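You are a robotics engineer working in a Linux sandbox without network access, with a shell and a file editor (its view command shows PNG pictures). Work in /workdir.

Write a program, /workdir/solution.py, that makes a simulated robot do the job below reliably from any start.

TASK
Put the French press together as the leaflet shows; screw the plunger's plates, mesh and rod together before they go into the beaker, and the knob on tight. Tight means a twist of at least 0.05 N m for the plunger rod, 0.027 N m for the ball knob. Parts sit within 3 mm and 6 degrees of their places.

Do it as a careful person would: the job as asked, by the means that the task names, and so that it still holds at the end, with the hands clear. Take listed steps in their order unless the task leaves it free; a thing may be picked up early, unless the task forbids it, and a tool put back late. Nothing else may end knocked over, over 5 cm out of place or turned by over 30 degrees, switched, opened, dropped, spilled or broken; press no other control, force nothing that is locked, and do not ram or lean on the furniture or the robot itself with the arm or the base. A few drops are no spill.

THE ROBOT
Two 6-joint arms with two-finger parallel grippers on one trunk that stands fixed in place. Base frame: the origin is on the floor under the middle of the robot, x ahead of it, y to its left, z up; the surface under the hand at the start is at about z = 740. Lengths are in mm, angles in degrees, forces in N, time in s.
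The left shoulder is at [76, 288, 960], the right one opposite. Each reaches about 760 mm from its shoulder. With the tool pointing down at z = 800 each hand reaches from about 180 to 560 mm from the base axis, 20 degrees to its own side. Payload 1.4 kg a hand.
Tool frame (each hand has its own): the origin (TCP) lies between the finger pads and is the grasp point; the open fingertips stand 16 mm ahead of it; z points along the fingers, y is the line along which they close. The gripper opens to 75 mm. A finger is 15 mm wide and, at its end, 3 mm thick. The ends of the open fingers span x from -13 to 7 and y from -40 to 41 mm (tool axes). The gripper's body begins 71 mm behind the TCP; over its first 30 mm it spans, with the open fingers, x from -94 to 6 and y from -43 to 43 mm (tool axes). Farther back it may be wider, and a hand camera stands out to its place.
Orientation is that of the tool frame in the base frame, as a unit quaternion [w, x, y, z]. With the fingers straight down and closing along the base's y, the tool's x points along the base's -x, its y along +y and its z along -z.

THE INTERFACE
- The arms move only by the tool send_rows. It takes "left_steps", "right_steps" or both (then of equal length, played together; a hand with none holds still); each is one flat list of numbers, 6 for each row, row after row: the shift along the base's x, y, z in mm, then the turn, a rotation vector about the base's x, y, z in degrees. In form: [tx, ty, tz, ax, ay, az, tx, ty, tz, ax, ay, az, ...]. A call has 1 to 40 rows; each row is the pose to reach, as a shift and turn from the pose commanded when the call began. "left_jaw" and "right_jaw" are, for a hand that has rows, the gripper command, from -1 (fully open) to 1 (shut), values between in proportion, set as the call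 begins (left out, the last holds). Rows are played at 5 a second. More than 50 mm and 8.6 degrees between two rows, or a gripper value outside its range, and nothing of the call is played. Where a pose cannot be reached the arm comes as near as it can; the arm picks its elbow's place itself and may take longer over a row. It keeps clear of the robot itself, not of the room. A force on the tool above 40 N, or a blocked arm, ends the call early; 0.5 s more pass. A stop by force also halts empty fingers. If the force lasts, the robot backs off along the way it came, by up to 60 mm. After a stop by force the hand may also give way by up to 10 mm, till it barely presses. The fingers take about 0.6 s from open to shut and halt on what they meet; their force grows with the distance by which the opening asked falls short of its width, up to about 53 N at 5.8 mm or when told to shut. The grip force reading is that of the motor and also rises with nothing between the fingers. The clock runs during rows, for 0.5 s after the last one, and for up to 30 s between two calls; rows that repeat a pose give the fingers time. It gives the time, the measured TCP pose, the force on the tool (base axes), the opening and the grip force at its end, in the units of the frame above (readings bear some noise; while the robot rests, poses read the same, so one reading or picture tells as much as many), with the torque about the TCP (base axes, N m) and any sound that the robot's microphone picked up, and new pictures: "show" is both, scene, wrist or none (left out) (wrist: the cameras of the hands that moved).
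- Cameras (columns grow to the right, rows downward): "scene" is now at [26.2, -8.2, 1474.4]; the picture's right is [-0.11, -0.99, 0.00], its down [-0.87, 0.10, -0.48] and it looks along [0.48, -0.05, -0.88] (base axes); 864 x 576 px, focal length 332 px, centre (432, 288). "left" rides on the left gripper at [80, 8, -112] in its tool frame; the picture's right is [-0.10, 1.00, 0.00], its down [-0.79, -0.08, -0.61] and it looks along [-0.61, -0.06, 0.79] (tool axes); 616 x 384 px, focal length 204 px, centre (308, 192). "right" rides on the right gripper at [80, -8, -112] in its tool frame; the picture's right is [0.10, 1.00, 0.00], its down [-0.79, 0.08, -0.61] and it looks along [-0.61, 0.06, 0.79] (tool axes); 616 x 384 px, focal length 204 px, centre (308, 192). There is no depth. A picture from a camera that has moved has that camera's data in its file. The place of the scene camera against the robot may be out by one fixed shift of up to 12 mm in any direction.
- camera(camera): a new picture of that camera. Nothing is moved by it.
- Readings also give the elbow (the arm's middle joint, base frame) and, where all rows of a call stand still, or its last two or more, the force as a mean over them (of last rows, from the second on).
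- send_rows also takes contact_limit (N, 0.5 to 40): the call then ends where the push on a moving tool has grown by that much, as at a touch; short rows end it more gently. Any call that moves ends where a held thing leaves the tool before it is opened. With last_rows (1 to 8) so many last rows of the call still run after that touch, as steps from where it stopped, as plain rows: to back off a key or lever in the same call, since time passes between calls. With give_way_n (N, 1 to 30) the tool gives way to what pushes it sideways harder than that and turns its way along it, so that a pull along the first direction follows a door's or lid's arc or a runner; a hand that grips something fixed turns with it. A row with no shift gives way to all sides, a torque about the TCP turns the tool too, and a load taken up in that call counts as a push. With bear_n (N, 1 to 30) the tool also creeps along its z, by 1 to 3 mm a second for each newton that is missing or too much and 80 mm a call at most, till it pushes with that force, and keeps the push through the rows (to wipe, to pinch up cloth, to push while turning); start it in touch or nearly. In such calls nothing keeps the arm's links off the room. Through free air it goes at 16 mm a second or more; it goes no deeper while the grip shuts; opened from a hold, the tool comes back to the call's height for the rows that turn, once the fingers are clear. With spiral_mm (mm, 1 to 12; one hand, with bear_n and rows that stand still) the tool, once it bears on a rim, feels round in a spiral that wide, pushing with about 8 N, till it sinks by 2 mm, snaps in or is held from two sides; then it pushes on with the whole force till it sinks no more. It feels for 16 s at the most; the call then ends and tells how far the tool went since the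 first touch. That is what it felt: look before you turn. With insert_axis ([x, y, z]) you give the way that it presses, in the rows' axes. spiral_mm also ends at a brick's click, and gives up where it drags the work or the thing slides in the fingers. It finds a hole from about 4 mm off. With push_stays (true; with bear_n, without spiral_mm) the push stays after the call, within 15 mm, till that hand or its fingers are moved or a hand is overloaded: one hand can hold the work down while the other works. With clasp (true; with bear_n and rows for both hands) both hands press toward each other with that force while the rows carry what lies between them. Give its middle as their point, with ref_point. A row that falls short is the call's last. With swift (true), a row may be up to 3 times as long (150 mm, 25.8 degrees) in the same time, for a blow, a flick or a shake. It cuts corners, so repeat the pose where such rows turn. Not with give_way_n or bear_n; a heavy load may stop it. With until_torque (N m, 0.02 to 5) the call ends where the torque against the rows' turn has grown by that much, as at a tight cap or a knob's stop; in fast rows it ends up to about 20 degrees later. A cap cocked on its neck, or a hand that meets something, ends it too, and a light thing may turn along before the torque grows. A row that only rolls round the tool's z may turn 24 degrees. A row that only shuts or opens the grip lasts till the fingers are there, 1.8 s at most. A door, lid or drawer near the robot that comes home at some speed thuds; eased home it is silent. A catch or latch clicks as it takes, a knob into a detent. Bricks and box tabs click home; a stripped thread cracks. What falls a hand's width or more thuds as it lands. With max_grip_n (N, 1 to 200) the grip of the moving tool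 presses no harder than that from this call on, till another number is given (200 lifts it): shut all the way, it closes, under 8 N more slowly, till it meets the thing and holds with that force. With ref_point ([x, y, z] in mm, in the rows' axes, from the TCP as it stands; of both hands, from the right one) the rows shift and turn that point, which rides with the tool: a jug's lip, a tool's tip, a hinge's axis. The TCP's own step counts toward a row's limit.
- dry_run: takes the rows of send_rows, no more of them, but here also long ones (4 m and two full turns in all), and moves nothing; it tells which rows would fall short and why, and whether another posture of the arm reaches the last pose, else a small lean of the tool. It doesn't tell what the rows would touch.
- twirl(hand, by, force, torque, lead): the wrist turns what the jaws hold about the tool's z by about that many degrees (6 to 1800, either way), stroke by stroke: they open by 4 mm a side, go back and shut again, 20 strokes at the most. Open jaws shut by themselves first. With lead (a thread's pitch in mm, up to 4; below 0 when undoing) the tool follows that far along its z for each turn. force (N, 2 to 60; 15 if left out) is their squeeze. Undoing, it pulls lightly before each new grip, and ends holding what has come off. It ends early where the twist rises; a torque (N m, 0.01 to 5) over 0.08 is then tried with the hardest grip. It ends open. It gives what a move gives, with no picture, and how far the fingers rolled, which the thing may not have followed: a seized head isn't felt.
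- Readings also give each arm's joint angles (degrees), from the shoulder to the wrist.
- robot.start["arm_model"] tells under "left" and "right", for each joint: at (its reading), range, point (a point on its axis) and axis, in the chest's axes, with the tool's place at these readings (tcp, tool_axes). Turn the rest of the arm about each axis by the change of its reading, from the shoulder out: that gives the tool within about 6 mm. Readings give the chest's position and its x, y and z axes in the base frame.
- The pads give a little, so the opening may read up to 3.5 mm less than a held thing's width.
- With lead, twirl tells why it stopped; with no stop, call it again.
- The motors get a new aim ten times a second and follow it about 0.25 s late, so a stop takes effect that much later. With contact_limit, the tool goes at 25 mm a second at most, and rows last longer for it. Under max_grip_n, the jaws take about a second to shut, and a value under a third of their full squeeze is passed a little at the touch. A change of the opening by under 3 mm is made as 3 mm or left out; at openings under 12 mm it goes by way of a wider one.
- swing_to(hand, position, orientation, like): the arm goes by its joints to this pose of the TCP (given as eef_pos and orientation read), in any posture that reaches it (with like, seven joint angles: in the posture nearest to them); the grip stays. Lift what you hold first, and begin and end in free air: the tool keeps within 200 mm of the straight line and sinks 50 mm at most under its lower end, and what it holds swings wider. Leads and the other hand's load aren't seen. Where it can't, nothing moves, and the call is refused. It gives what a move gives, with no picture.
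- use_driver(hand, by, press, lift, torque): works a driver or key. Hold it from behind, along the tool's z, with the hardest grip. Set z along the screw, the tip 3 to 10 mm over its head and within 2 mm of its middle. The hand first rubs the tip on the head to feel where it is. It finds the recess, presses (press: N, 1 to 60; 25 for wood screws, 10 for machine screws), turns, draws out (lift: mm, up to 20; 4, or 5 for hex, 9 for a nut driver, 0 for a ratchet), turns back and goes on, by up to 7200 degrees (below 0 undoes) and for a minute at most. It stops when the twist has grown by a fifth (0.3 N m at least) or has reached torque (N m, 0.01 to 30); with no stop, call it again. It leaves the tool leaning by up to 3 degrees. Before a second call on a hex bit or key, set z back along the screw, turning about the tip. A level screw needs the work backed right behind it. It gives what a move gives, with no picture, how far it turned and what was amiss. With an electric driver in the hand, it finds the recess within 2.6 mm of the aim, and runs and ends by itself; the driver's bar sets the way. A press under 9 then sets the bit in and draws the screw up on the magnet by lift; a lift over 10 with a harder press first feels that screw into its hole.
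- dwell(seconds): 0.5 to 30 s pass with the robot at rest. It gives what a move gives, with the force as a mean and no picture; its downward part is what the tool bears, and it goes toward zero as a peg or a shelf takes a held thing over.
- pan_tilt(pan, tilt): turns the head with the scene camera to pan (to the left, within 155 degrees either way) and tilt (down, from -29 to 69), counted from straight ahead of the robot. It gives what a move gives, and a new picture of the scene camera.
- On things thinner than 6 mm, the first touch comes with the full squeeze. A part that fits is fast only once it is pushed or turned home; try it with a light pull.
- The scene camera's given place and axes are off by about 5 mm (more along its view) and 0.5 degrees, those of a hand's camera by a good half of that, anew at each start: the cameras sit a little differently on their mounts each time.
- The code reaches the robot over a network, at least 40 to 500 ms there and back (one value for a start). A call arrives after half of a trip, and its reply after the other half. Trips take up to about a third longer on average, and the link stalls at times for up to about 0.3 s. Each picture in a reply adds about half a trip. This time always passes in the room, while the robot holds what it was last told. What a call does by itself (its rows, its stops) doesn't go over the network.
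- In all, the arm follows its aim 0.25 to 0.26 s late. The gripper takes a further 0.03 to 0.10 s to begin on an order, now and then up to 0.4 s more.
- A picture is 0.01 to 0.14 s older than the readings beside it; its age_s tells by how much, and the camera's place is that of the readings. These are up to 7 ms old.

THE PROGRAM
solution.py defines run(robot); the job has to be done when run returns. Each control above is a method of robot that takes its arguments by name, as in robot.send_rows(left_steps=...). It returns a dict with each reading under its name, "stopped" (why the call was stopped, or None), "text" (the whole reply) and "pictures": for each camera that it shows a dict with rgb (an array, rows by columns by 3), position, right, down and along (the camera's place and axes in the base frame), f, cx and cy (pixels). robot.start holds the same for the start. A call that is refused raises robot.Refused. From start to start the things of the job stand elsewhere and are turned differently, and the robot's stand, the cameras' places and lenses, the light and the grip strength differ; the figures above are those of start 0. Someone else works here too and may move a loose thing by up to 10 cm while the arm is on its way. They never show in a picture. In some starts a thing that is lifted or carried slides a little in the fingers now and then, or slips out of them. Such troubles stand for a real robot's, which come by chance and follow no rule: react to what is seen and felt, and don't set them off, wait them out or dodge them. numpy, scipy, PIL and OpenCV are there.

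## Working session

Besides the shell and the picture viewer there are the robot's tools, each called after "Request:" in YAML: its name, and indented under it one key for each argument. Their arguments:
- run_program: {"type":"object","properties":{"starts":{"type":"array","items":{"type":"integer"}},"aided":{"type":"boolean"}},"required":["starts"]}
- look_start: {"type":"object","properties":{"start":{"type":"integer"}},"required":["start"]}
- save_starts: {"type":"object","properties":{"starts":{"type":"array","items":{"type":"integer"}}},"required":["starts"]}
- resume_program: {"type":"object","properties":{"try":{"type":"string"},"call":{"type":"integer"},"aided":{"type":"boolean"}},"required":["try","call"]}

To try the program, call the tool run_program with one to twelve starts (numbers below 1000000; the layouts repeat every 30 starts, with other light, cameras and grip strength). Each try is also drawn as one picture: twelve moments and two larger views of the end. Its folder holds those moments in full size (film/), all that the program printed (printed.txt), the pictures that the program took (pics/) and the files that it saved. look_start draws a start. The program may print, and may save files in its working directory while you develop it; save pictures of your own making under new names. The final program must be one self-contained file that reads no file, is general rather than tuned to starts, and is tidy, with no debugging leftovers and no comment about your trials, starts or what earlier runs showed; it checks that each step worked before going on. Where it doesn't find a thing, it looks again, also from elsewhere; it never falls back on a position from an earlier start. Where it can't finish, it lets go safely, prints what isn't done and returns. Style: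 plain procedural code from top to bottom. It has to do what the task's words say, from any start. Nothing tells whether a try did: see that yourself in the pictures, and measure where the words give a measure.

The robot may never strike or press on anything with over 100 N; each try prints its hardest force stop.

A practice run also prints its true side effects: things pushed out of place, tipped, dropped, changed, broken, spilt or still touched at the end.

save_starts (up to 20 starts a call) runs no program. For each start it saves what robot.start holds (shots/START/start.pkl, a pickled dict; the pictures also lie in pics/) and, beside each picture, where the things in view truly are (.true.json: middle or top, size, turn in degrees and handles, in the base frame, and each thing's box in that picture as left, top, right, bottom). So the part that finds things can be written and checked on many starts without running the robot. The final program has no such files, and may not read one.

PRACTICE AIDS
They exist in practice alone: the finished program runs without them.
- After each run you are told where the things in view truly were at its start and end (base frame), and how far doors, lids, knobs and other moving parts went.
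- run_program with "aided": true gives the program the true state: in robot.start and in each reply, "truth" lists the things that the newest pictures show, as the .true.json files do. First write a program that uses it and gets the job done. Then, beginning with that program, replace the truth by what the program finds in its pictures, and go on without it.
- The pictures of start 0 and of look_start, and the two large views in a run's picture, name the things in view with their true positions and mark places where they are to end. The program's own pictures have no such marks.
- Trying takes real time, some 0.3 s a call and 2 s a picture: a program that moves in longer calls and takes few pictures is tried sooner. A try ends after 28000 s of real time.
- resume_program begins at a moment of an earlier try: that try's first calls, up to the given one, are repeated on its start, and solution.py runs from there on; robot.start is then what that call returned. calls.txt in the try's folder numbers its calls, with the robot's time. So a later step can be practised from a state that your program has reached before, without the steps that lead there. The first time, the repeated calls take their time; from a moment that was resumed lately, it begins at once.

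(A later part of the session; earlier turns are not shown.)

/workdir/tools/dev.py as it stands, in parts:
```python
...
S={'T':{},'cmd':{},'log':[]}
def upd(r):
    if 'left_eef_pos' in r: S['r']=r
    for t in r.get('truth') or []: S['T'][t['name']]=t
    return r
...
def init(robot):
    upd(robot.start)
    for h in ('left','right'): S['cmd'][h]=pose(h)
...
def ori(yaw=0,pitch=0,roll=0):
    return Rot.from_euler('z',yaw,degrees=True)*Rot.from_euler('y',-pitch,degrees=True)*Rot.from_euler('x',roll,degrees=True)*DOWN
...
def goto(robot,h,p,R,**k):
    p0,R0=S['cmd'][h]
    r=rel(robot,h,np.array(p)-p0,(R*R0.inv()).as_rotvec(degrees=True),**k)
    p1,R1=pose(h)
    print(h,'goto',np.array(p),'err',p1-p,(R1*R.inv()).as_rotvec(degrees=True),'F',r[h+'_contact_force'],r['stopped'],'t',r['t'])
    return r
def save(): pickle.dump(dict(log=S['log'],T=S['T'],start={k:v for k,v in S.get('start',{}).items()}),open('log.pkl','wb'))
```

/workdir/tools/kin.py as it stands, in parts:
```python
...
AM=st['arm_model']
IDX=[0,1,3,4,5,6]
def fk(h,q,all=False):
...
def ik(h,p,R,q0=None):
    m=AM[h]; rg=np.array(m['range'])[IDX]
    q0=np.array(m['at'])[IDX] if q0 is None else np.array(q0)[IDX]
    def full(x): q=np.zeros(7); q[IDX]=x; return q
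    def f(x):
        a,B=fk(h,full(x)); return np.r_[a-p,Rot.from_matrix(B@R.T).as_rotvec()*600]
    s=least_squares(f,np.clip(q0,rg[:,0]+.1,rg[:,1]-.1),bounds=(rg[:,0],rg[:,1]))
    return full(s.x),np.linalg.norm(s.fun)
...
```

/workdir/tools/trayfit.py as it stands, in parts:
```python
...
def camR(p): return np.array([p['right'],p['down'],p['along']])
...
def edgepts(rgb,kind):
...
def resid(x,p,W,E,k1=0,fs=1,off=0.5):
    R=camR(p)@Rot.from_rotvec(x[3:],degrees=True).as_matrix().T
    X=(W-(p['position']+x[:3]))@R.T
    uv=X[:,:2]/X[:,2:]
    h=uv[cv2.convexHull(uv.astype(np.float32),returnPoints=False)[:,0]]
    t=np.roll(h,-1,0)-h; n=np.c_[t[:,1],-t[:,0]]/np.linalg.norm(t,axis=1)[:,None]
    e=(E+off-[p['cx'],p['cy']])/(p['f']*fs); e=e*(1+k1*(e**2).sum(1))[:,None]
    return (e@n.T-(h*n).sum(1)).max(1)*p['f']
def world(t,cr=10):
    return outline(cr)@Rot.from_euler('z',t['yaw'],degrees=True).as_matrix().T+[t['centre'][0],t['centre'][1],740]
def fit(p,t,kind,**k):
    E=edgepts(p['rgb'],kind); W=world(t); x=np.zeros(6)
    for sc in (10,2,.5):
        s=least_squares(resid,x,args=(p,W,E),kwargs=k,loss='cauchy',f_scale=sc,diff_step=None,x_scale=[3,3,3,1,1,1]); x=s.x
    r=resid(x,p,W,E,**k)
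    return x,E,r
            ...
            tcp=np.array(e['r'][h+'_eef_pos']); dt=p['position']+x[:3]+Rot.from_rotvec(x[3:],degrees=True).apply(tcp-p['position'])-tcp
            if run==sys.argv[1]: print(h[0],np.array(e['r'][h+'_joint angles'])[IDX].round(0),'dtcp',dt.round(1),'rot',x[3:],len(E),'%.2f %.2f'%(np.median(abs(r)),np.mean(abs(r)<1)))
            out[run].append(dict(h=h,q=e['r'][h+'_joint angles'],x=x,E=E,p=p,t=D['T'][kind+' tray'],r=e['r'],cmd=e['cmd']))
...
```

```bash
cd /workdir && cat > tools/bundle.py <<'E'
import sys;sys.path.insert(0,'/workdir/tools')
from trayfit import *
C=pickle.load(open('/tmp/cal.pkl','rb'))
def prep(e):
    h=e['h'];r=e['r'];Q=r[h+'_orientation'];R=Rot.from_quat([Q[1],Q[2],Q[3],Q[0]]).as_matrix();p=np.array(r[h+'_eef_pos'])
    q,_=ik(h,p,R,e['q']); e['qq']=q
    a,B,pts=fk(h,q,True); e['tool']=(a,B)
    e['mount']=(R.T@(e['p']['position']-p),camR(e['p'])@R)
    m=AM[h]; ax=[];Rr=np.eye(3)
    for i in IDX:
        v=np.array(m['axis'][i]);v/=np.linalg.norm(v); ax.append(Rr@v); Rr=Rr@Rot.from_rotvec(v*np.radians(q[i]-m['at'][i])).as_matrix()
    com=[(2,1.3,(pts[1]+pts[2])/2),(3,0.9,(pts[2]+pts[3])/2),(4,0.45,pts[3]*.5+pts[4]*.5),(5,0.35,pts[5]),(6,0.8,a+B@[-35,0,-95])]
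    e['tau']=np.array([sum(np.cross((c-pts[j])/1000,[0,0,-9.81*mm])@ax[j] for k,mm,c in com if k>j) for j in range(6)])
    e['W']=world(e['t']); e['E']=e['E'][::3]
    qc,_=ik(h,e['cmd'][0],e['cmd'][1],q); e['lag']=(qc-q)[IDX]
def campose(e,x,extra=None):
    q=e['qq'].copy(); q[IDX]+=x[:6]+np.r_[0,x[12]*e['tau'][1],x[13]*e['tau'][2],x[14]*e['tau'][3],x[15]*e['tau'][4],0]
    if extra is not None: q[IDX]+=extra
    a,B=fk(e['h'],q)
    Rc=Rot.from_rotvec(x[9:12],degrees=True).as_matrix()@e['mount'][1]@B.T
    return dict(e['p'],position=a+B@(e['mount'][0]+x[6:9]),right=Rc[0],down=Rc[1],along=Rc[2])
def res(x,es):
    return np.concatenate([resid(np.zeros(6),campose(e,x),e['W'],e['E'],fs=1+x[16]/100) for e in es]+[x[6:9]/3,x[9:12]/.3,x[16:]*1,x[:6]*.1])
if __name__=='__main__':
  for run in C:
    for h in ('left','right'):
        es=[e for e in C[run] if e['h']==h]
        for e in es: prep(e)
        for mask in ([1]*12+[0]*5,[1]*16+[0],[1]*17):
            mask=np.array(mask); x=np.zeros(17)
            for sc in (8,2,.7):
                x=least_squares(lambda x:np.r_[res(x*mask,es),x*(1-mask)],x,loss='cauchy',f_scale=sc,max_nfev=12).x
            r=res(x,es); print(run[-2:],h[0],'q',x[:6],'m',x[6:9].round(1),x[9:12],'k',x[12:],'med %.2f'%np.median(abs(r)))
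E
time python3 tools/bundle.py
```

```text
26 l q [ 0.07 -0.52  1.02 -0.52  0.95  1.1 ] m [-0.6 -0.8  0.5] [ 0.53 -0.09 -0.3 ] k [0. 0. 0. 0. 0.] med 0.37
26 l q [ 0.22 -0.25  0.68 -0.01  1.1   1.03] m [-0.7 -0.1  2.6] [ 0.52 -0.04 -0.04] k [-0.04 -0.03  0.26 -0.19  0.  ] med 0.33
26 l q [ 0.17  0.16  0.69 -0.09  1.07  1.01] m [-3.1 -0.3  3.9] [ 0.53 -0.04 -0.05] k [-0.05 -0.05  0.13 -0.42 -1.42] med 0.31
26 r q [-0.33  0.11  0.5   0.14 -0.65 -1.69] m [ 1.6 -0.9 -4.2] [0.45 0.14 0.  ] k [0. 0. 0. 0. 0.] med 0.44
26 r q [-0.41  0.95 -0.61  1.05 -0.74 -1.77] m [ 0.6 -0.5 -1.1] [0.49 0.22 0.05] k [-0.1   0.06  0.23 -3.06  0.  ] med 0.32
26 r q [-0.41  0.98 -0.61  1.05 -0.74 -1.76] m [ 0.5 -0.5 -1.1] [0.49 0.22 0.05] k [-0.1   0.06  0.23 -3.11 -0.09] med 0.32
25 l q [ 0.86 -3.59  2.72 -3.83  0.29 -0.88] m [10.1 -4.4  1.9] [ 1.64 -0.92 -0.04] k [0. 0. 0. 0. 0.] med 0.62
25 l q [ 0.34 -9.59  7.47 -6.66 -0.32  0.78] m [ 1.2 -3.3  1.5] [-0.02 -0.   -2.21] k [ 0.3  -0.07  0.37  3.8   0.  ] med 0.46
25 l q [ 0.26 -9.52  7.72 -6.79 -0.39  0.72] m [-1.7 -3.7  4.1] [-0.07 -0.01 -2.22] k [ 0.31 -0.11  0.33  3.72 -1.67] med 0.44
25 r q [ 1.26  1.12  0.48  0.06  2.75 -0.18] m [  4.    5.4 -15.3] [-0.22  0.61  0.02] k [0. 0. 0. 0. 0.] med 0.61
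25 r q [ 1.21  2.99 -2.19  3.1   2.61  0.61] m [ 5.1  2.2 -4. ] [0.57 0.06 0.43] k [-0.18 -0.05  0.61 -7.55  0.  ] med 0.32
25 r q [ 1.21  3.01 -2.18  3.09  2.61  0.61] m [ 5.   2.2 -3.9] [0.57 0.06 0.42] k [-0.18 -0.05  0.6  -7.62 -0.07] med 0.32
23 l q [ 0.61 -2.44  2.13 -2.6   0.87  1.95] m [2.3 1.3 4.2] [ 1.08 -0.17 -0.02] k [0. 0. 0. 0. 0.] med 0.58
23 l q [ 0.36 -6.7   5.73 -4.36  0.57  1.46] m [-2.9 -1.3  5.7] [ 0.03 -0.56 -0.02] k [ 0.23 -0.16  0.44  2.18  0.  ] med 0.42
23 l q [ 0.35 -6.4   5.77 -4.35  0.58  1.47] m [-5.4 -1.7  8.1] [ 0.05 -0.58 -0.02] k [ 0.22 -0.19  0.4   1.71 -1.56] med 0.39
23 r q [-0.49 -0.69  1.18 -0.66 -1.79 -2.36] m [ 3.2  1.2 -3.6] [0.19 0.98 0.09] k [0. 0. 0. 0. 0.] med 0.35
23 r q [-0.57 -0.76  1.1  -0.41 -1.86 -2.46] m [ 1.6  0.8 -1.9] [0.03 0.92 0.07] k [-0.03  0.01  0.24 -1.91  0.  ] med 0.32
23 r q [-0.57 -0.39  1.11 -0.45 -1.85 -2.41] m [-0.2  0.4 -1.1] [0.05 0.82 0.05] k [-0.04 -0.02  0.13 -2.28 -1.05] med 0.30
real	0m40.010s
user	1m12.977s
sys	0m0.243s
```

```bash
cd /workdir
cat tools/dev.py | sed "s/^    print(h,'goto'.*$/    pass/" > solution.py; cat >> solution.py <<'E'
def run(robot):
    init(robot); S['start']=robot.start
    T=S['T']
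    goto(robot,'left',[300,450,990],ori(0))
    goto(robot,'right',[300,-450,990],ori(0))
    upd(robot.camera(camera='scene'))
    def c(n): return np.array(T[n]['centre'])
    def go(h,x,y,z,yaw=0,pitch=0,show='wrist'): goto(robot,h,[x,y,z],ori(yaw,pitch),show=show,hold=2)
    h='left'
    go(h,400,250,950,show='none'); go(h,420,250,850); go(h,420,245,800); go(h,420,245,800,0,30); go(h,430,245,800,0,50)
    go(h,500,245,800,0,50); go(h,500,245,800,0,25); go(h,500,245,800,0,0);go(h,480,245,900,0,10,show='none');go(h,380,245,960,0,0,show='none')
    go(h,405,150,940); go(h,405,150,940,0,30); go(h,300,450,990,show='none')
    h='right'
    go(h,400,-300,950,show='none'); go(h,400,-257,800); go(h,400,-257,800,0,25); go(h,400,-257,800,0,45); go(h,490,-257,800,0,45);go(h,490,-257,800,0,15)
    go(h,400,-257,820,0,15,show='none');go(h,400,-353,810,0,10);go(h,400,-353,800,0,45);go(h,400,-353,910,0,20);go(h,498,-353,900,0,20); go(h,498,-353,900,0,45)
    go(h,400,-200,930,0,20,show='none');go(h,451,-78,870,30,5);go(h,451,-78,870,30,30);go(h,380,-120,870,30,50); go(h,380,-120,800,30,50);go(h,380,-120,900,30,50,show='none')
    for x,y,z in ((640,-190,960),(660,-90,960),(650,-120,880)):
        go(h,x,y,z,-10,65)
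    go(h,450,-200,980,0,30,show='none')
    save()
E
```

```text
(no output)
```

Request:
run_program:
  starts: [26]
  aided: true

```text
start 26: the program ran to its end; ended at 76 s after 38 calls; force stops 0; side effects: none; picture: runs/007_start26/film.png
truly, at the start (base frame, mm): copper frame middle [451.0, -78.0, 789.0], turned 68.0 degrees; glass beaker middle [498.0, -353.0, 806.0], turned -90.0 degrees; bottom plate middle [405.0, 240.0, 759.0], turned -90.0 degrees; mesh disc middle [495.0, 240.0, 757.0], turned -90.0 degrees; spring plate middle [495.0, 150.0, 759.0], turned -90.0 degrees; strainer collar middle [498.0, -257.0, 756.0], turned -90.0 degrees; copper lid middle [402.0, -353.0, 757.0], turned -90.0 degrees; plunger rod middle [405.0, 150.0, 821.0], turned -90.0 degrees; ball knob middle [402.0, -257.0, 757.0], turned -90.0 degrees; red napkin middle [411.0, -626.0, 756.0], its own corners [[376.0, -599.0, 741.0], [423.0, -547.0, 752.0], [509.0, -595.0, 766.0], [349.0, -722.0, 741.0]], 32% lying open; blue tray middle [450.0, 195.0, 752.0], turned -90.0 degrees; teal tray middle [450.0, -305.0, 747.0], turned -90.0 degrees
truly, at the end (base frame, mm): copper frame middle [451.0, -78.0, 789.0], turned 68.0 degrees; glass beaker middle [498.0, -353.0, 806.0], turned -90.0 degrees; bottom plate middle [405.0, 240.0, 759.0], turned -90.0 degrees; mesh disc middle [495.0, 240.0, 757.0], turned -90.0 degrees; spring plate middle [495.0, 150.0, 759.0], turned -90.0 degrees; strainer collar middle [498.0, -257.0, 756.0], turned -90.0 degrees; copper lid middle [402.0, -353.0, 757.0], turned -90.0 degrees; plunger rod middle [405.0, 150.0, 821.0], turned -90.0 degrees; ball knob middle [402.0, -257.0, 757.0], turned -90.0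 degrees; teal tray middle [450.0, -305.0, 747.0], turned -90.0 degrees; leaflet middle [743.0, -70.0, 873.0], turned -102.0 degrees; blue tray middle [450.0, 195.0, 752.0], turned -90.0 degrees
```

```bash
cd /workdir && cat > /tmp/b.py <<'E'
import sys;sys.path.insert(0,'/workdir/tools')
from bundle import *
D=pickle.load(open('runs/007_start26/log.pkl','rb'))
P=[e for e in D['log'] if e['pics']]
X={'left':np.r_[0.07,-0.52,1.02,-0.52,0.95,1.1,-0.6,-0.8,0.5,0.53,-0.09,-0.3,0,0,0,0,0],'right':np.r_[-0.41,0.95,-0.61,1.05,-0.74,-1.77,0.6,-0.5,-1.1,0.49,0.22,0.05,-0.1,0.06,0.23,-3.06,0]}
out=[]
for i,e in enumerate(P):
    h=e['h'];kind='blue' if h=='left' else 'teal'
    e['p']=e['pics'][h];e['q']=e['r'][h+'_joint angles'];e['t']=D['T'][kind+' tray']
    try: e['E']=edgepts(e['p']['rgb'],kind)
    except Exception: e['E']=np.zeros((0,2))
    prep(e); p=campose(e,X[h])
    x=np.zeros(6)
    if len(e['E'])>30:
        for sc in (2,.5): x=least_squares(lambda x:np.r_[resid(x,p,e['W'],e['E']),x[:3]/3,x[3:]/.5],x,loss='cauchy',f_scale=sc).x
        print(i,x,np.median(abs(resid(x,p,e['W'],e['E']))).round(2))
    R=camR(p)@Rot.from_rotvec(x[3:],degrees=True).as_matrix().T
    out.append(dict(p,position=p['position']+x[:3],right=R[0],down=R[1],along=R[2]))
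pickle.dump((out,D['T']),open('/tmp/posed.pkl','wb'))
E
python3 /tmp/b.py; cat > tools/side.py <<'E'
# rectify pictures onto the vertical plane through a part's axis, with a mm grid
import pickle,cv2,numpy as np,sys
out,T=pickle.load(open('/tmp/posed.pkl','rb'))
def side(p,c,z0,z1,w,k):
    d=np.array(c[:2])-p['position'][:2]; d/=np.linalg.norm(d); e=np.array([d[1],-d[0],0])
    u,v=np.meshgrid(np.arange(-w,w,1/k),np.arange(z1,z0,-1/k))
    W=np.array([c[0],c[1],0])+u[...,None]*e+v[...,None]*[0,0,1]
    X=(W-p['position'])@np.array([p['right'],p['down'],p['along']]).T
    m=(X[...,:2]/X[...,2:]*p['f']+[p['cx']-.5,p['cy']-.5]).astype(np.float32)
    im=cv2.remap(np.ascontiguousarray(p['rgb'][...,::-1]),m,None,cv2.INTER_CUBIC)
    im=(255*(im/255.)**0.7).astype(np.uint8)
    for z in range(int(np.ceil(z0/5)*5),int(z1),5):
        y=int((z1-z)*k); cv2.line(im,(0,y),(14 if z%10==0 else 7,y),(0,255,255)); cv2.circle(im,(int(w*k),y),1,(0,255,255),-1)
        if z%10==0: cv2.putText(im,str(z),(15,y+4),0,.4,(0,255,255))
    for x in range(-int(w//5)*5,int(w),5):
        cv2.line(im,(int((x+w)*k),0),(int((x+w)*k),14 if x%10==0 else 7),(0,255,255))
    return im
def cen(n):
    t=T[n];c=np.array(t['centre'])
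    if n=='copper frame': a=np.radians(t['yaw']); c=c-21*np.array([np.cos(a),np.sin(a),0])
    return c
def hs(ims):
    H=max(i.shape[0] for i in ims); return np.hstack([cv2.copyMakeBorder(i,0,H-i.shape[0],0,2,0) for i in ims])
def vs(ims):
    H=max(i.shape[1] for i in ims); return np.vstack([cv2.copyMakeBorder(i,0,2,0,H-i.shape[1],0) for i in ims])
if __name__=='__main__':
    a=hs([side(out[3],cen('bottom plate'),735,790,32,7),side(out[4],cen('mesh disc'),735,790,32,7),side(out[4],cen('spring plate'),735,790,32,7),side(out[3],cen('plunger rod'),735,790,20,7)])
    b=hs([side(out[11],cen('ball knob'),735,790,20,7),side(out[12],cen('strainer collar'),730,785,35,7),side(out[15],cen('copper lid'),730,785,35,7),side(out[1],cen('plunger rod'),865,920,15,7),side(out[8],cen('plunger rod'),865,920,15,7)])
    cv2.imwrite('view/a.png',vs([a,b]))
E
python3 tools/side.py
```

```text
0 [ 4.31  1.01 -0.48 -0.07  0.4   0.11] 0.14
1 [ 5.06  1.37 -1.1  -0.17  0.45  0.09] 0.1
2 [ 4.14  0.5   0.09  0.02  0.52 -0.07] 0.07
3 [ 4.85  1.01  1.09  0.    0.61 -0.28] 0.1
4 [ 0.03 -0.    0.    0.01  0.16  0.07] 6938.85
5 [ 5.25 -0.07 -0.38 -0.11  0.51 -0.35] 0.06
6 [ 3.75 -0.31 -2.   -0.12  0.33 -0.1 ] 0.11
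7 [2.38 0.3  0.12 0.1  0.26 0.04] 0.1
8 [ 0.58  2.08  0.34 -0.    0.03 -0.27] 0.09
9 [ 3.14 -0.2  -0.81 -0.26  0.54 -0.09] 0.06
10 [ 2.32  1.42 -1.4  -0.56  0.22 -0.02] 0.11
11 [ 2.96 -1.09  0.8   0.43  0.3  -0.04] 0.07
12 [0.9  0.51 0.25 0.47 0.22 0.02] 0.15
13 [ 2.57  0.58 -1.28  0.05  0.6   0.15] 0.08
14 [ 2.42  2.66 -0.   -0.19  0.43 -0.05] 0.1
15 [ 3.9   1.67  0.76 -0.03  0.42 -0.28] 0.09
16 [ 0.65  1.93  0.97 -0.19  0.04 -0.35] 0.12
17 [ 0.81  1.84 -0.9  -0.1   0.13 -0.46] 0.12
19 [-0.66  0.75 -0.4  -0.52  0.02  0.08] 0.05
20 [  0.38   2.69  -3.62   6.22 -22.44 -30.41] 10.71
21 [ -0.27  -1.91   2.58  -0.33 -32.49  -4.4 ] 17.84
22 [-33.68  -0.19 -43.26   0.47 -11.43  -5.46] 12.87
```

View /workdir/view/a.png

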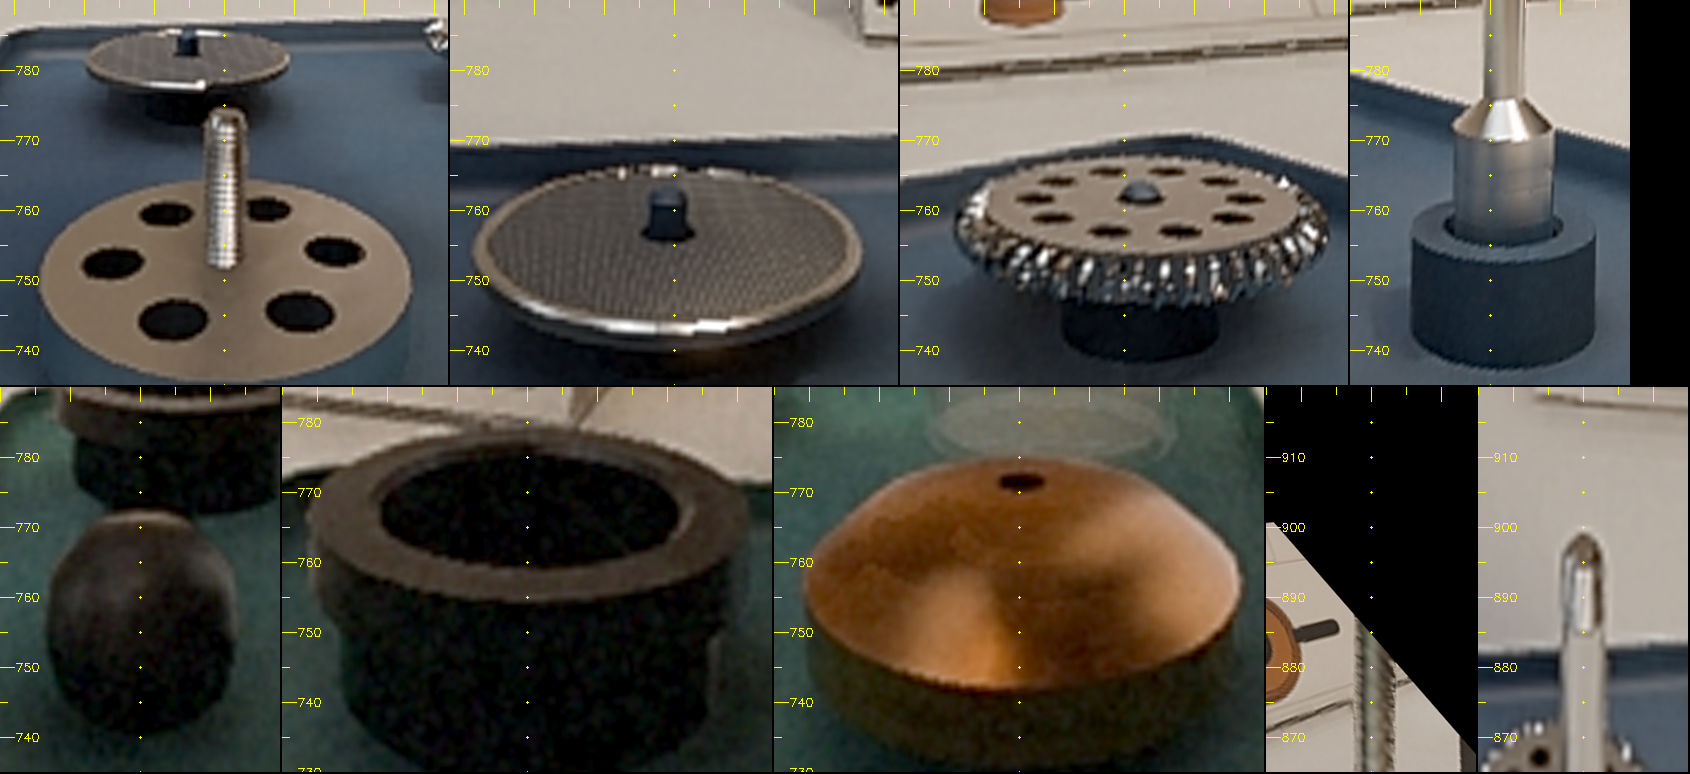

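```bash
cd /workdir && python3 - <<'E'
import sys;sys.path.insert(0,'tools')
from side import *
a=hs([side(out[19],cen('copper frame'),725,860,50,4.5),side(out[20-0],cen('copper frame'),725,860,0.5,4.5),side(out[18],cen('copper frame'),725,870,55,4.2),side(out[17],cen('glass beaker'),725,900,45,3.5),side(out[15],cen('glass beaker'),725,900,45,3.5)])
b=cv2.resize(np.hstack([out[-2]['rgb'][::-1,::-1,::-1],out[-1]['rgb'][::-1,::-1,::-1]]),None,fx=1.4,fy=1.4,interpolation=cv2.INTER_CUBIC)
cv2.imwrite('view/a.png',vs([a,b])); print(len(out))
E
```

```text
26
```

View /workdir/view/a.png

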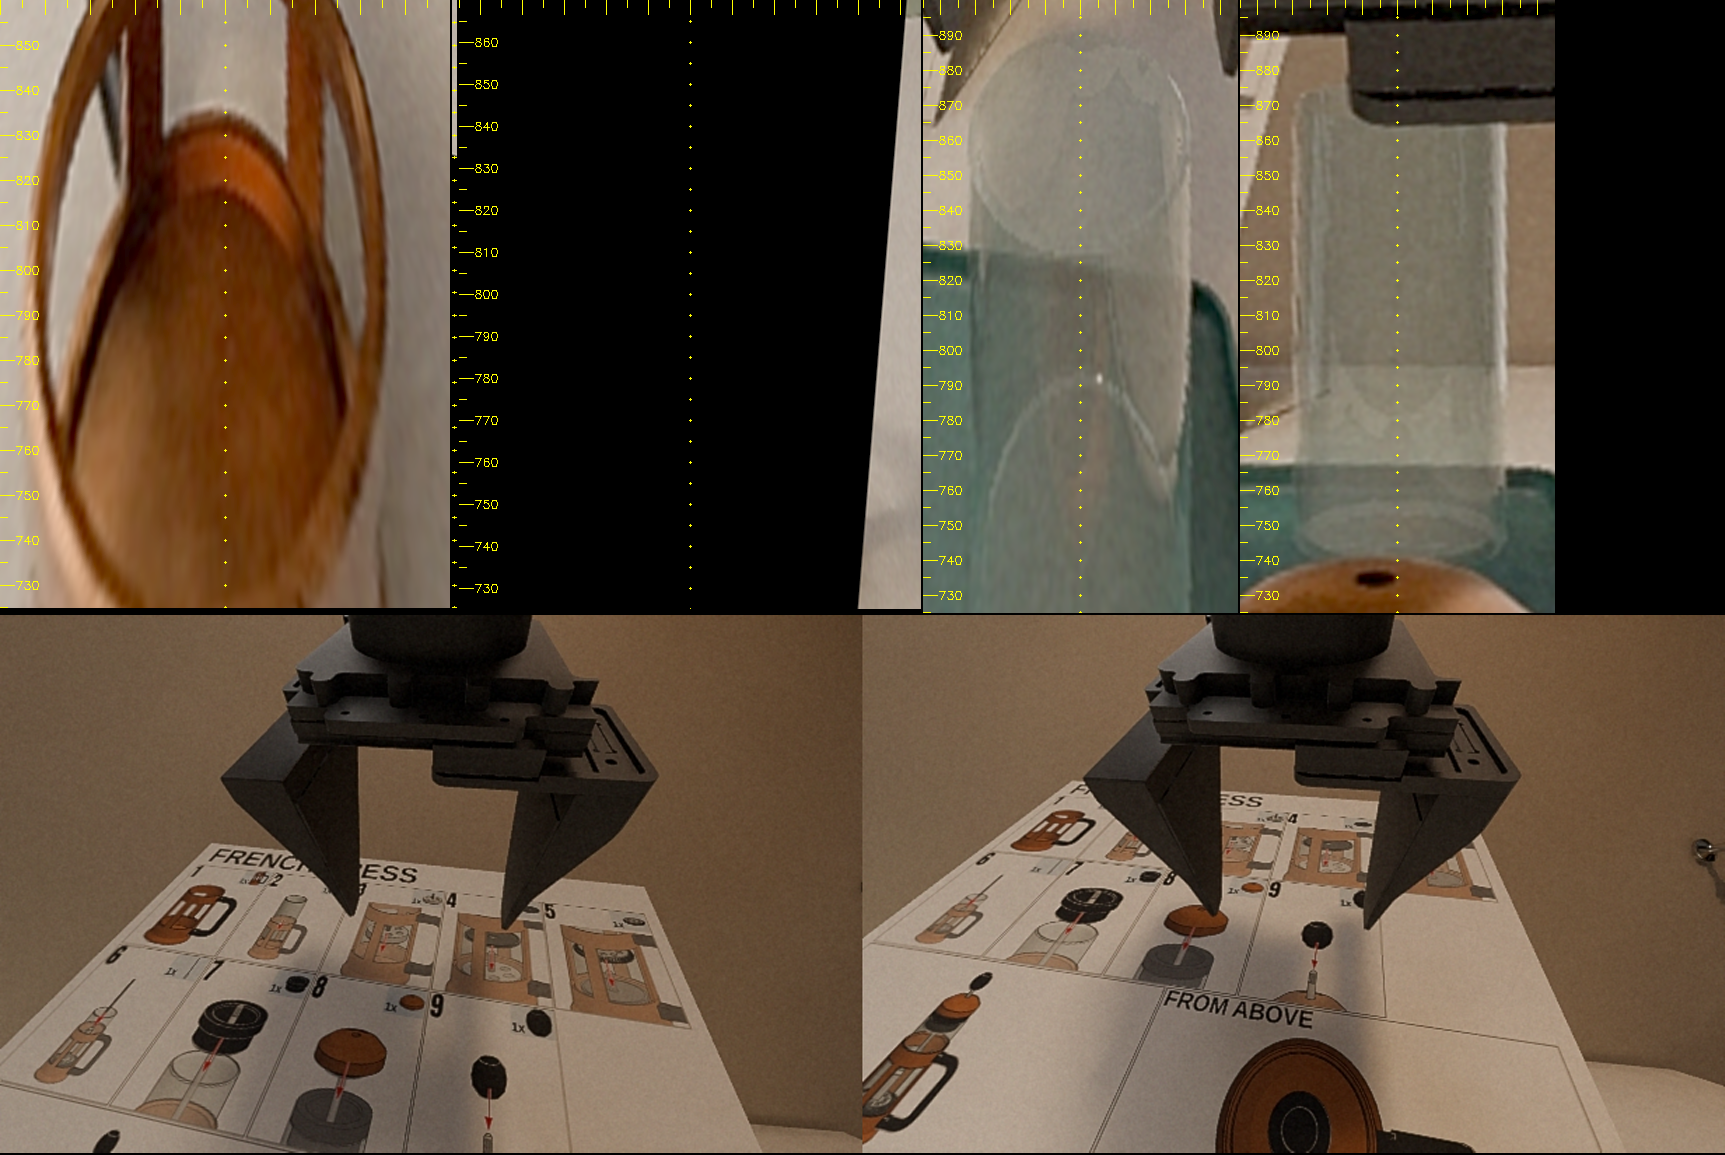

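```bash
cd /workdir && sed -i "s/if len(e\['E'\])>30:/if len(e['E'])>30 and i<20:/; s/^    x=np.zeros(6)$/    x=np.r_[2.,1,0,0,.3,0]/; /print(i,x/d" /tmp/b.py && python3 /tmp/b.py && python3 - <<'E'
import sys;sys.path.insert(0,'tools')
from side import *
p=out[-1]
# rectify the leaflet by its plane
t=T['leaflet'];a=np.radians(t['yaw']);ex=np.array([np.cos(a),np.sin(a),0]);fw=np.array([-ex[1],ex[0],0])
up=fw*np.sin(np.radians(28))+[0,0,np.cos(np.radians(28))]
def rect(p,u0,u1,v0,v1,k):
    u,v=np.meshgrid(np.arange(u0,u1,1/k),np.arange(v1,v0,-1/k))
    W=np.array(t['centre'])-fw*22+u[...,None]*ex+v[...,None]*up
    X=(W-p['position'])@np.array([p['right'],p['down'],p['along']]).T
    m=(X[...,:2]/X[...,2:]*p['f']+[p['cx']-.5,p['cy']-.5]).astype(np.float32)
    return (255*(cv2.remap(np.ascontiguousarray(p['rgb'][...,::-1]),m,None,cv2.INTER_CUBIC)/255.)**.6).astype(np.uint8)
a=hs([side(out[22],cen('copper frame'),725,860,50,5),side(out[21],cen('copper frame'),725,860,50,5),rect(out[-1],-170,-10,-160,10,4)])
cv2.imwrite('view/a.png',a)
E
```

```text
(no output)
```

View /workdir/view/a.png

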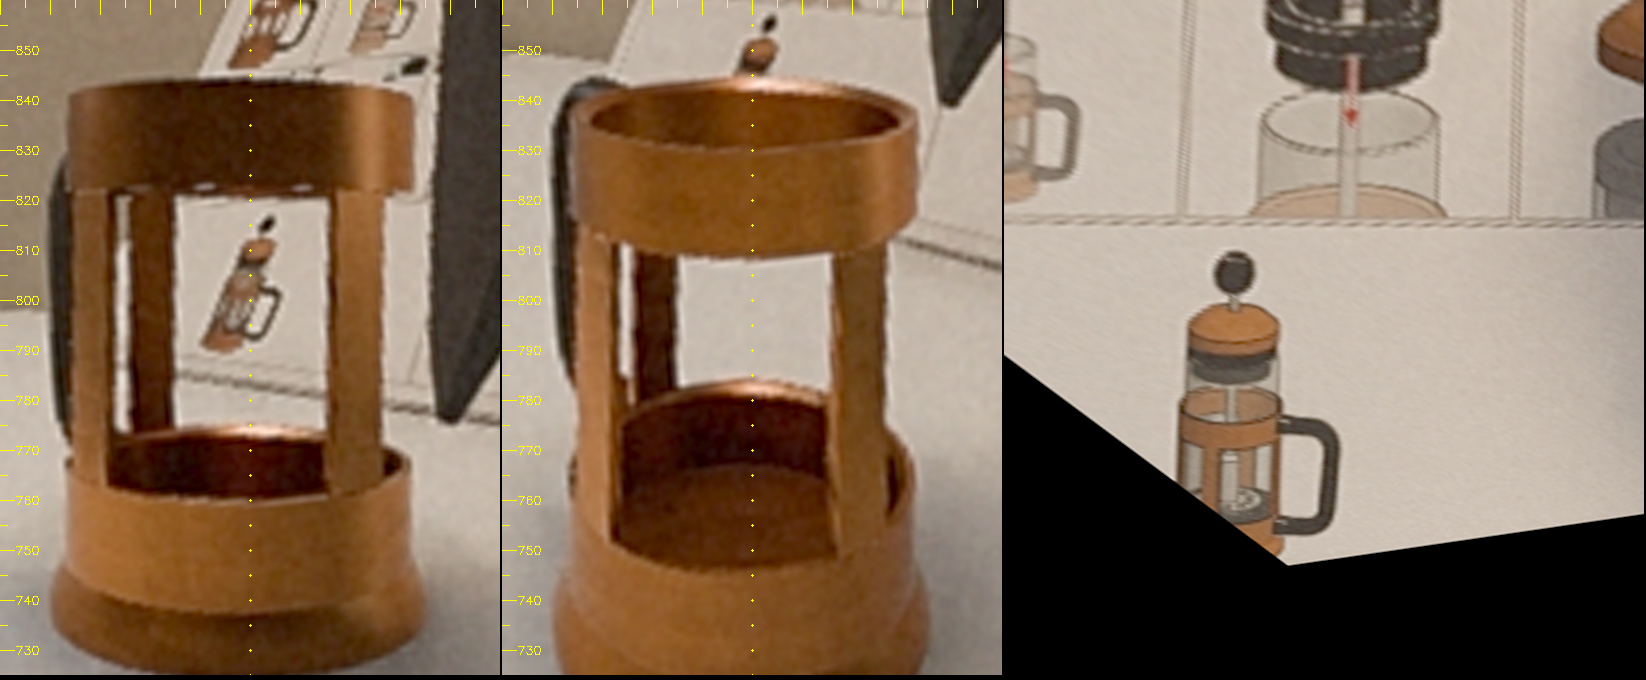

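```bash
cd /workdir && mkdir -p src
cat > src/10_geometry.py <<'E'
import cv2
import numpy as np
from scipy.optimize import least_squares
from scipy.spatial.transform import Rotation

UP = np.array([0.0, 0.0, 1.0])
TABLE = 740.0


class Trouble(Exception):
    """A step can't be done."""


# ---------------------------------------------------------------- poses (4 x 4, mm and degrees)

def rotation(turn):
    return cv2.Rodrigues(np.radians(np.asarray(turn, float)))[0]


def turn_of(matrix):
    return Rotation.from_matrix(matrix[:3, :3]).as_rotvec(degrees=True)


def pose(place=(0, 0, 0), axes=np.eye(3)):
    result = np.eye(4)
    result[:3, :3], result[:3, 3] = axes, place
    return result


def inverse(frame):
    return pose(-frame[:3, :3].T @ frame[:3, 3], frame[:3, :3].T)


def carry(frame, points):
    return np.asarray(points, float) @ frame[:3, :3].T + frame[:3, 3]


def shifted(frame, shift):
    return pose(shift) @ frame


def turned(frame, turn, about):
    axes = rotation(turn)
    return pose(about - axes @ about, axes) @ frame


def unit(vectors):
    return vectors / (np.linalg.norm(vectors, axis=-1, keepdims=True) + 1e-12)


def length(vector):
    return float(np.linalg.norm(vector))


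def heading(vector):
    return float(np.degrees(np.arctan2(vector[1], vector[0])))


def level(angle):
    return np.array([np.cos(np.radians(angle)), np.sin(np.radians(angle)), 0.0])


def wrapped(angle, period=360):
    return (angle + period / 2) % period - period / 2


def tool_axes(yaw, pitch=0.0):
    """Fingers down, then swung forward by pitch toward the heading yaw."""
    return rotation(UP * yaw) @ rotation([0, -pitch, 0]) @ np.diag([-1.0, 1.0, -1.0])


def righting(axis):
    """The turn that makes this axis upright."""
    return unit(np.cross(axis, UP)) * lean(axis)


def lean(axis):
    return float(np.degrees(np.arccos(np.clip(axis[2], -1, 1))))

E
cat > /tmp/f.py <<'E'
import pickle,cv2,numpy as np
for h in ('left','right'):
    ims=[pickle.load(open(f'shots/{s}/start.pkl','rb'))['pictures'][h]['rgb'].astype(float) for s in range(30)]
    m=np.percentile(np.array(ims).max(-1),60,axis=0)
    cv2.imwrite(f'/tmp/{h}.png',m)
a=cv2.imread('/tmp/left.png');b=cv2.imread('/tmp/right.png')[:,::-1]
im=cv2.resize(np.hstack([a[140:,130:510],b[140:,130:510]]),None,fx=2.4,fy=2.4)
for x in range(140,510,20):
    cv2.putText(im,str(x),(int((x-130)*2.4)-10,12),0,.35,(0,0,255)); 
    for y in range(160,384,20): cv2.circle(im,(int((x-130)*2.4),int((y-140)*2.4)),1,(0,0,255),-1)
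for y in range(160,384,20): cv2.putText(im,str(y),(0,int((y-140)*2.4)+4),0,.35,(0,0,255))
cv2.imwrite('view/a.png',im)
E
python3 /tmp/f.py
```

```text
[ WARN:0@0.909] global loadsave.cpp:1063 imwrite_ Unsupported depth image for selected encoder is fallbacked to CV_8U.
```

View /workdir/view/a.png

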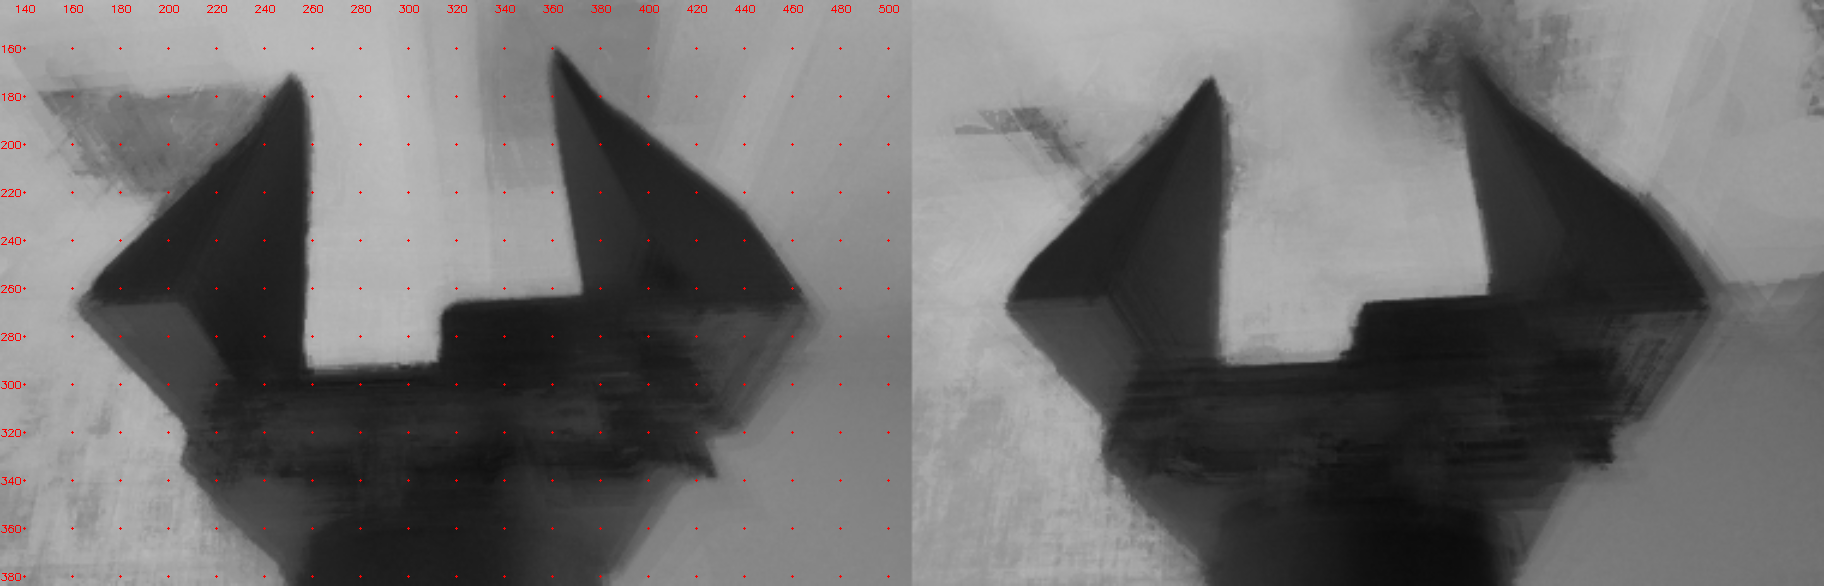

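```bash
cd /workdir && cat > /tmp/f.py <<'E'
import pickle,cv2,numpy as np
from scipy.spatial.transform import Rotation as Rot
np.set_printoptions(precision=2,suppress=True,linewidth=200)
def mount(st,h):
    p=st['pictures'][h];Q=st[h+'_orientation'];R=Rot.from_quat([Q[1],Q[2],Q[3],Q[0]]).as_matrix()
    return R.T@(p['position']-st[h+'_eef_pos']), np.array([p['right'],p['down'],p['along']])@R
def tips(rgb):
    g=cv2.GaussianBlur(rgb.max(-1).astype(np.float32),(0,0),.7)
    return g
for f in ['runs/006_start26/log.pkl','runs/007_start26/log.pkl']:
    st=pickle.load(open(f,'rb'))['start']
    print(f,mount(st,'left')[0],mount(st,'left')[1][2],mount(st,'right')[0],st['pictures']['scene']['position'])
for h in ('left','right'):
    M=[mount(pickle.load(open(f'shots/{s}/start.pkl','rb')),h) for s in range(30)]
    P=np.array([m[0] for m in M]); print(P.mean(0),P.std(0),P[26]); R=Rot.from_matrix([m[1] for m in M]); print(R.mean().as_matrix().round(4).tolist(),(R*R.mean().inv()).as_rotvec(degrees=True).std(0))
ims=[cv2.imread(f)[150:300,230:400] for f in ['runs/004_start26/pics/000_left.png','runs/005_start26/pics/000_left.png','runs/006_start26/pics/000_left.png','runs/007_start26/pics/000_left.png','shots/26/pics/000_left.png']]
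print([np.abs(i.astype(float)-ims[0]).mean() for i in ims])
E
python3 /tmp/f.py
```

```text
runs/006_start26/log.pkl [  79.46    6.96 -110.99] [-0.61 -0.06  0.79] [  78.74   -7.42 -111.52] [  18.7   11.  1468.7]
runs/007_start26/log.pkl [  79.46    6.96 -110.99] [-0.61 -0.06  0.79] [  78.74   -7.42 -111.52] [  18.7   11.  1468.7]
[  79.99    7.96 -111.03] [0.83 0.82 0.2 ] [  79.46    6.96 -110.99]
[[-0.0974, 0.9952, 0.0002], [-0.787, -0.0769, -0.6121], [-0.6092, -0.0598, 0.7908]] [0.07 0.06 0.06]
[  80.12   -7.69 -111.52] [0.88 0.77 0.17] [  78.74   -7.42 -111.52]
[[0.0973, 0.9953, 0.0004], [-0.7871, 0.0772, -0.612], [-0.6091, 0.0593, 0.7908]] [0.06 0.06 0.06]
[np.float64(0.0), np.float64(0.0), np.float64(0.0), np.float64(0.0), np.float64(0.0)]
```

```bash
cd /workdir && cat > /tmp/f2.py <<'E'
exec(open('/tmp/f.py').read().split("for f in")[0])
for f in ['runs/006_start26/log.pkl','runs/007_start26/log.pkl']:
    L=[e for e in pickle.load(open(f,'rb'))['log'] if e['pics']]
    for e in L[:3]+L[-2:]:
        m=mount(dict(e['r'],pictures=e['pics']),e['h']); print(e['h'],m[0],m[1][2]*100,e['pics'][e['h']]['f'])
    g=L[0]['pics']['left']['rgb'].max(-1); print(g[200,252:266],g[200,358:372])
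E
python3 /tmp/f2.py; cat > /tmp/c.py <<'E'
import sys;sys.path.insert(0,'/workdir/tools')
from trayfit import *
D=pickle.load(open('runs/007_start26/log.pkl','rb'))
for e in [e for e in D['log'] if e['pics']][:4]:
    h=e['h'];p=e['pics'][h]
    x,E,r=fit(p,D['T']['blue tray'],'blue')
    tcp=np.array(e['r'][h+'_eef_pos']); dt=p['position']+x[:3]+Rot.from_rotvec(x[3:],degrees=True).apply(tcp-p['position'])-tcp
    print(e['r'][h+'_joint angles'],dt,x[3:],np.median(abs(r)))
E
python3 /tmp/c.py
```

```text
left [  79.49    7.14 -110.85] [-60.79  -6.14  79.16] 203.6
left [  79.75    6.83 -111.04] [-60.7   -6.05  79.25] 203.6
left [  78.91    7.07 -111.1 ] [-60.9   -6.16  79.08] 203.6
right [  79.44   -7.51 -111.32] [-60.8    5.97  79.17] 203.6
right [  78.95   -7.68 -111.22] [-60.83   5.74  79.16] 203.6
[ 32  33  34  30  41 160 175 171 171 170 170 170 170 170] [141 140 140 141 144 146  45  42  46  46  46  46  46  45]
left [  79.43    6.68 -111.09] [-60.82  -6.15  79.15] 203.6
left [  79.45    7.22 -110.89] [-60.75  -6.1   79.2 ] 203.6
left [  79.53    7.45 -110.98] [-60.91  -6.11  79.08] 203.6
right [  79.98   -7.37 -110.92] [-60.9    5.98  79.09] 203.6
right [  79.76   -7.36 -111.03] [-60.89   6.02  79.1 ] 203.6
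[31 31 32 32 27 58 71 70 72 73 74 74 73 73] [140 140 140 142 147 151  39  28  34  36  36  36  34  34]
[7.1, 34.6, 0.0, 88.1, 56.9, 89.9, 7.1] [ 2.88  2.33 -1.71] [ 1.01 -0.29  0.97] 0.13808149410171333
[7.6, 38.9, 0.0, 93.0, 47.7, 89.9, 7.5] [ 3.34  2.47 -2.1 ] [ 0.92 -0.27  0.95] 0.09714168841168437
[9.6, 19.3, 0.0, 129.7, 1.7, 94.5, 8.3] [ 1.59  1.77 -0.6 ] [ 0.59 -0.18  1.21] 0.07410382569937582
[11.3, 17.8, 0.0, 147.6, -35.0, 98.6, 7.5] [2.54 2.14 0.9 ] [-0.02 -0.06  1.12] 0.08811448863872429
```

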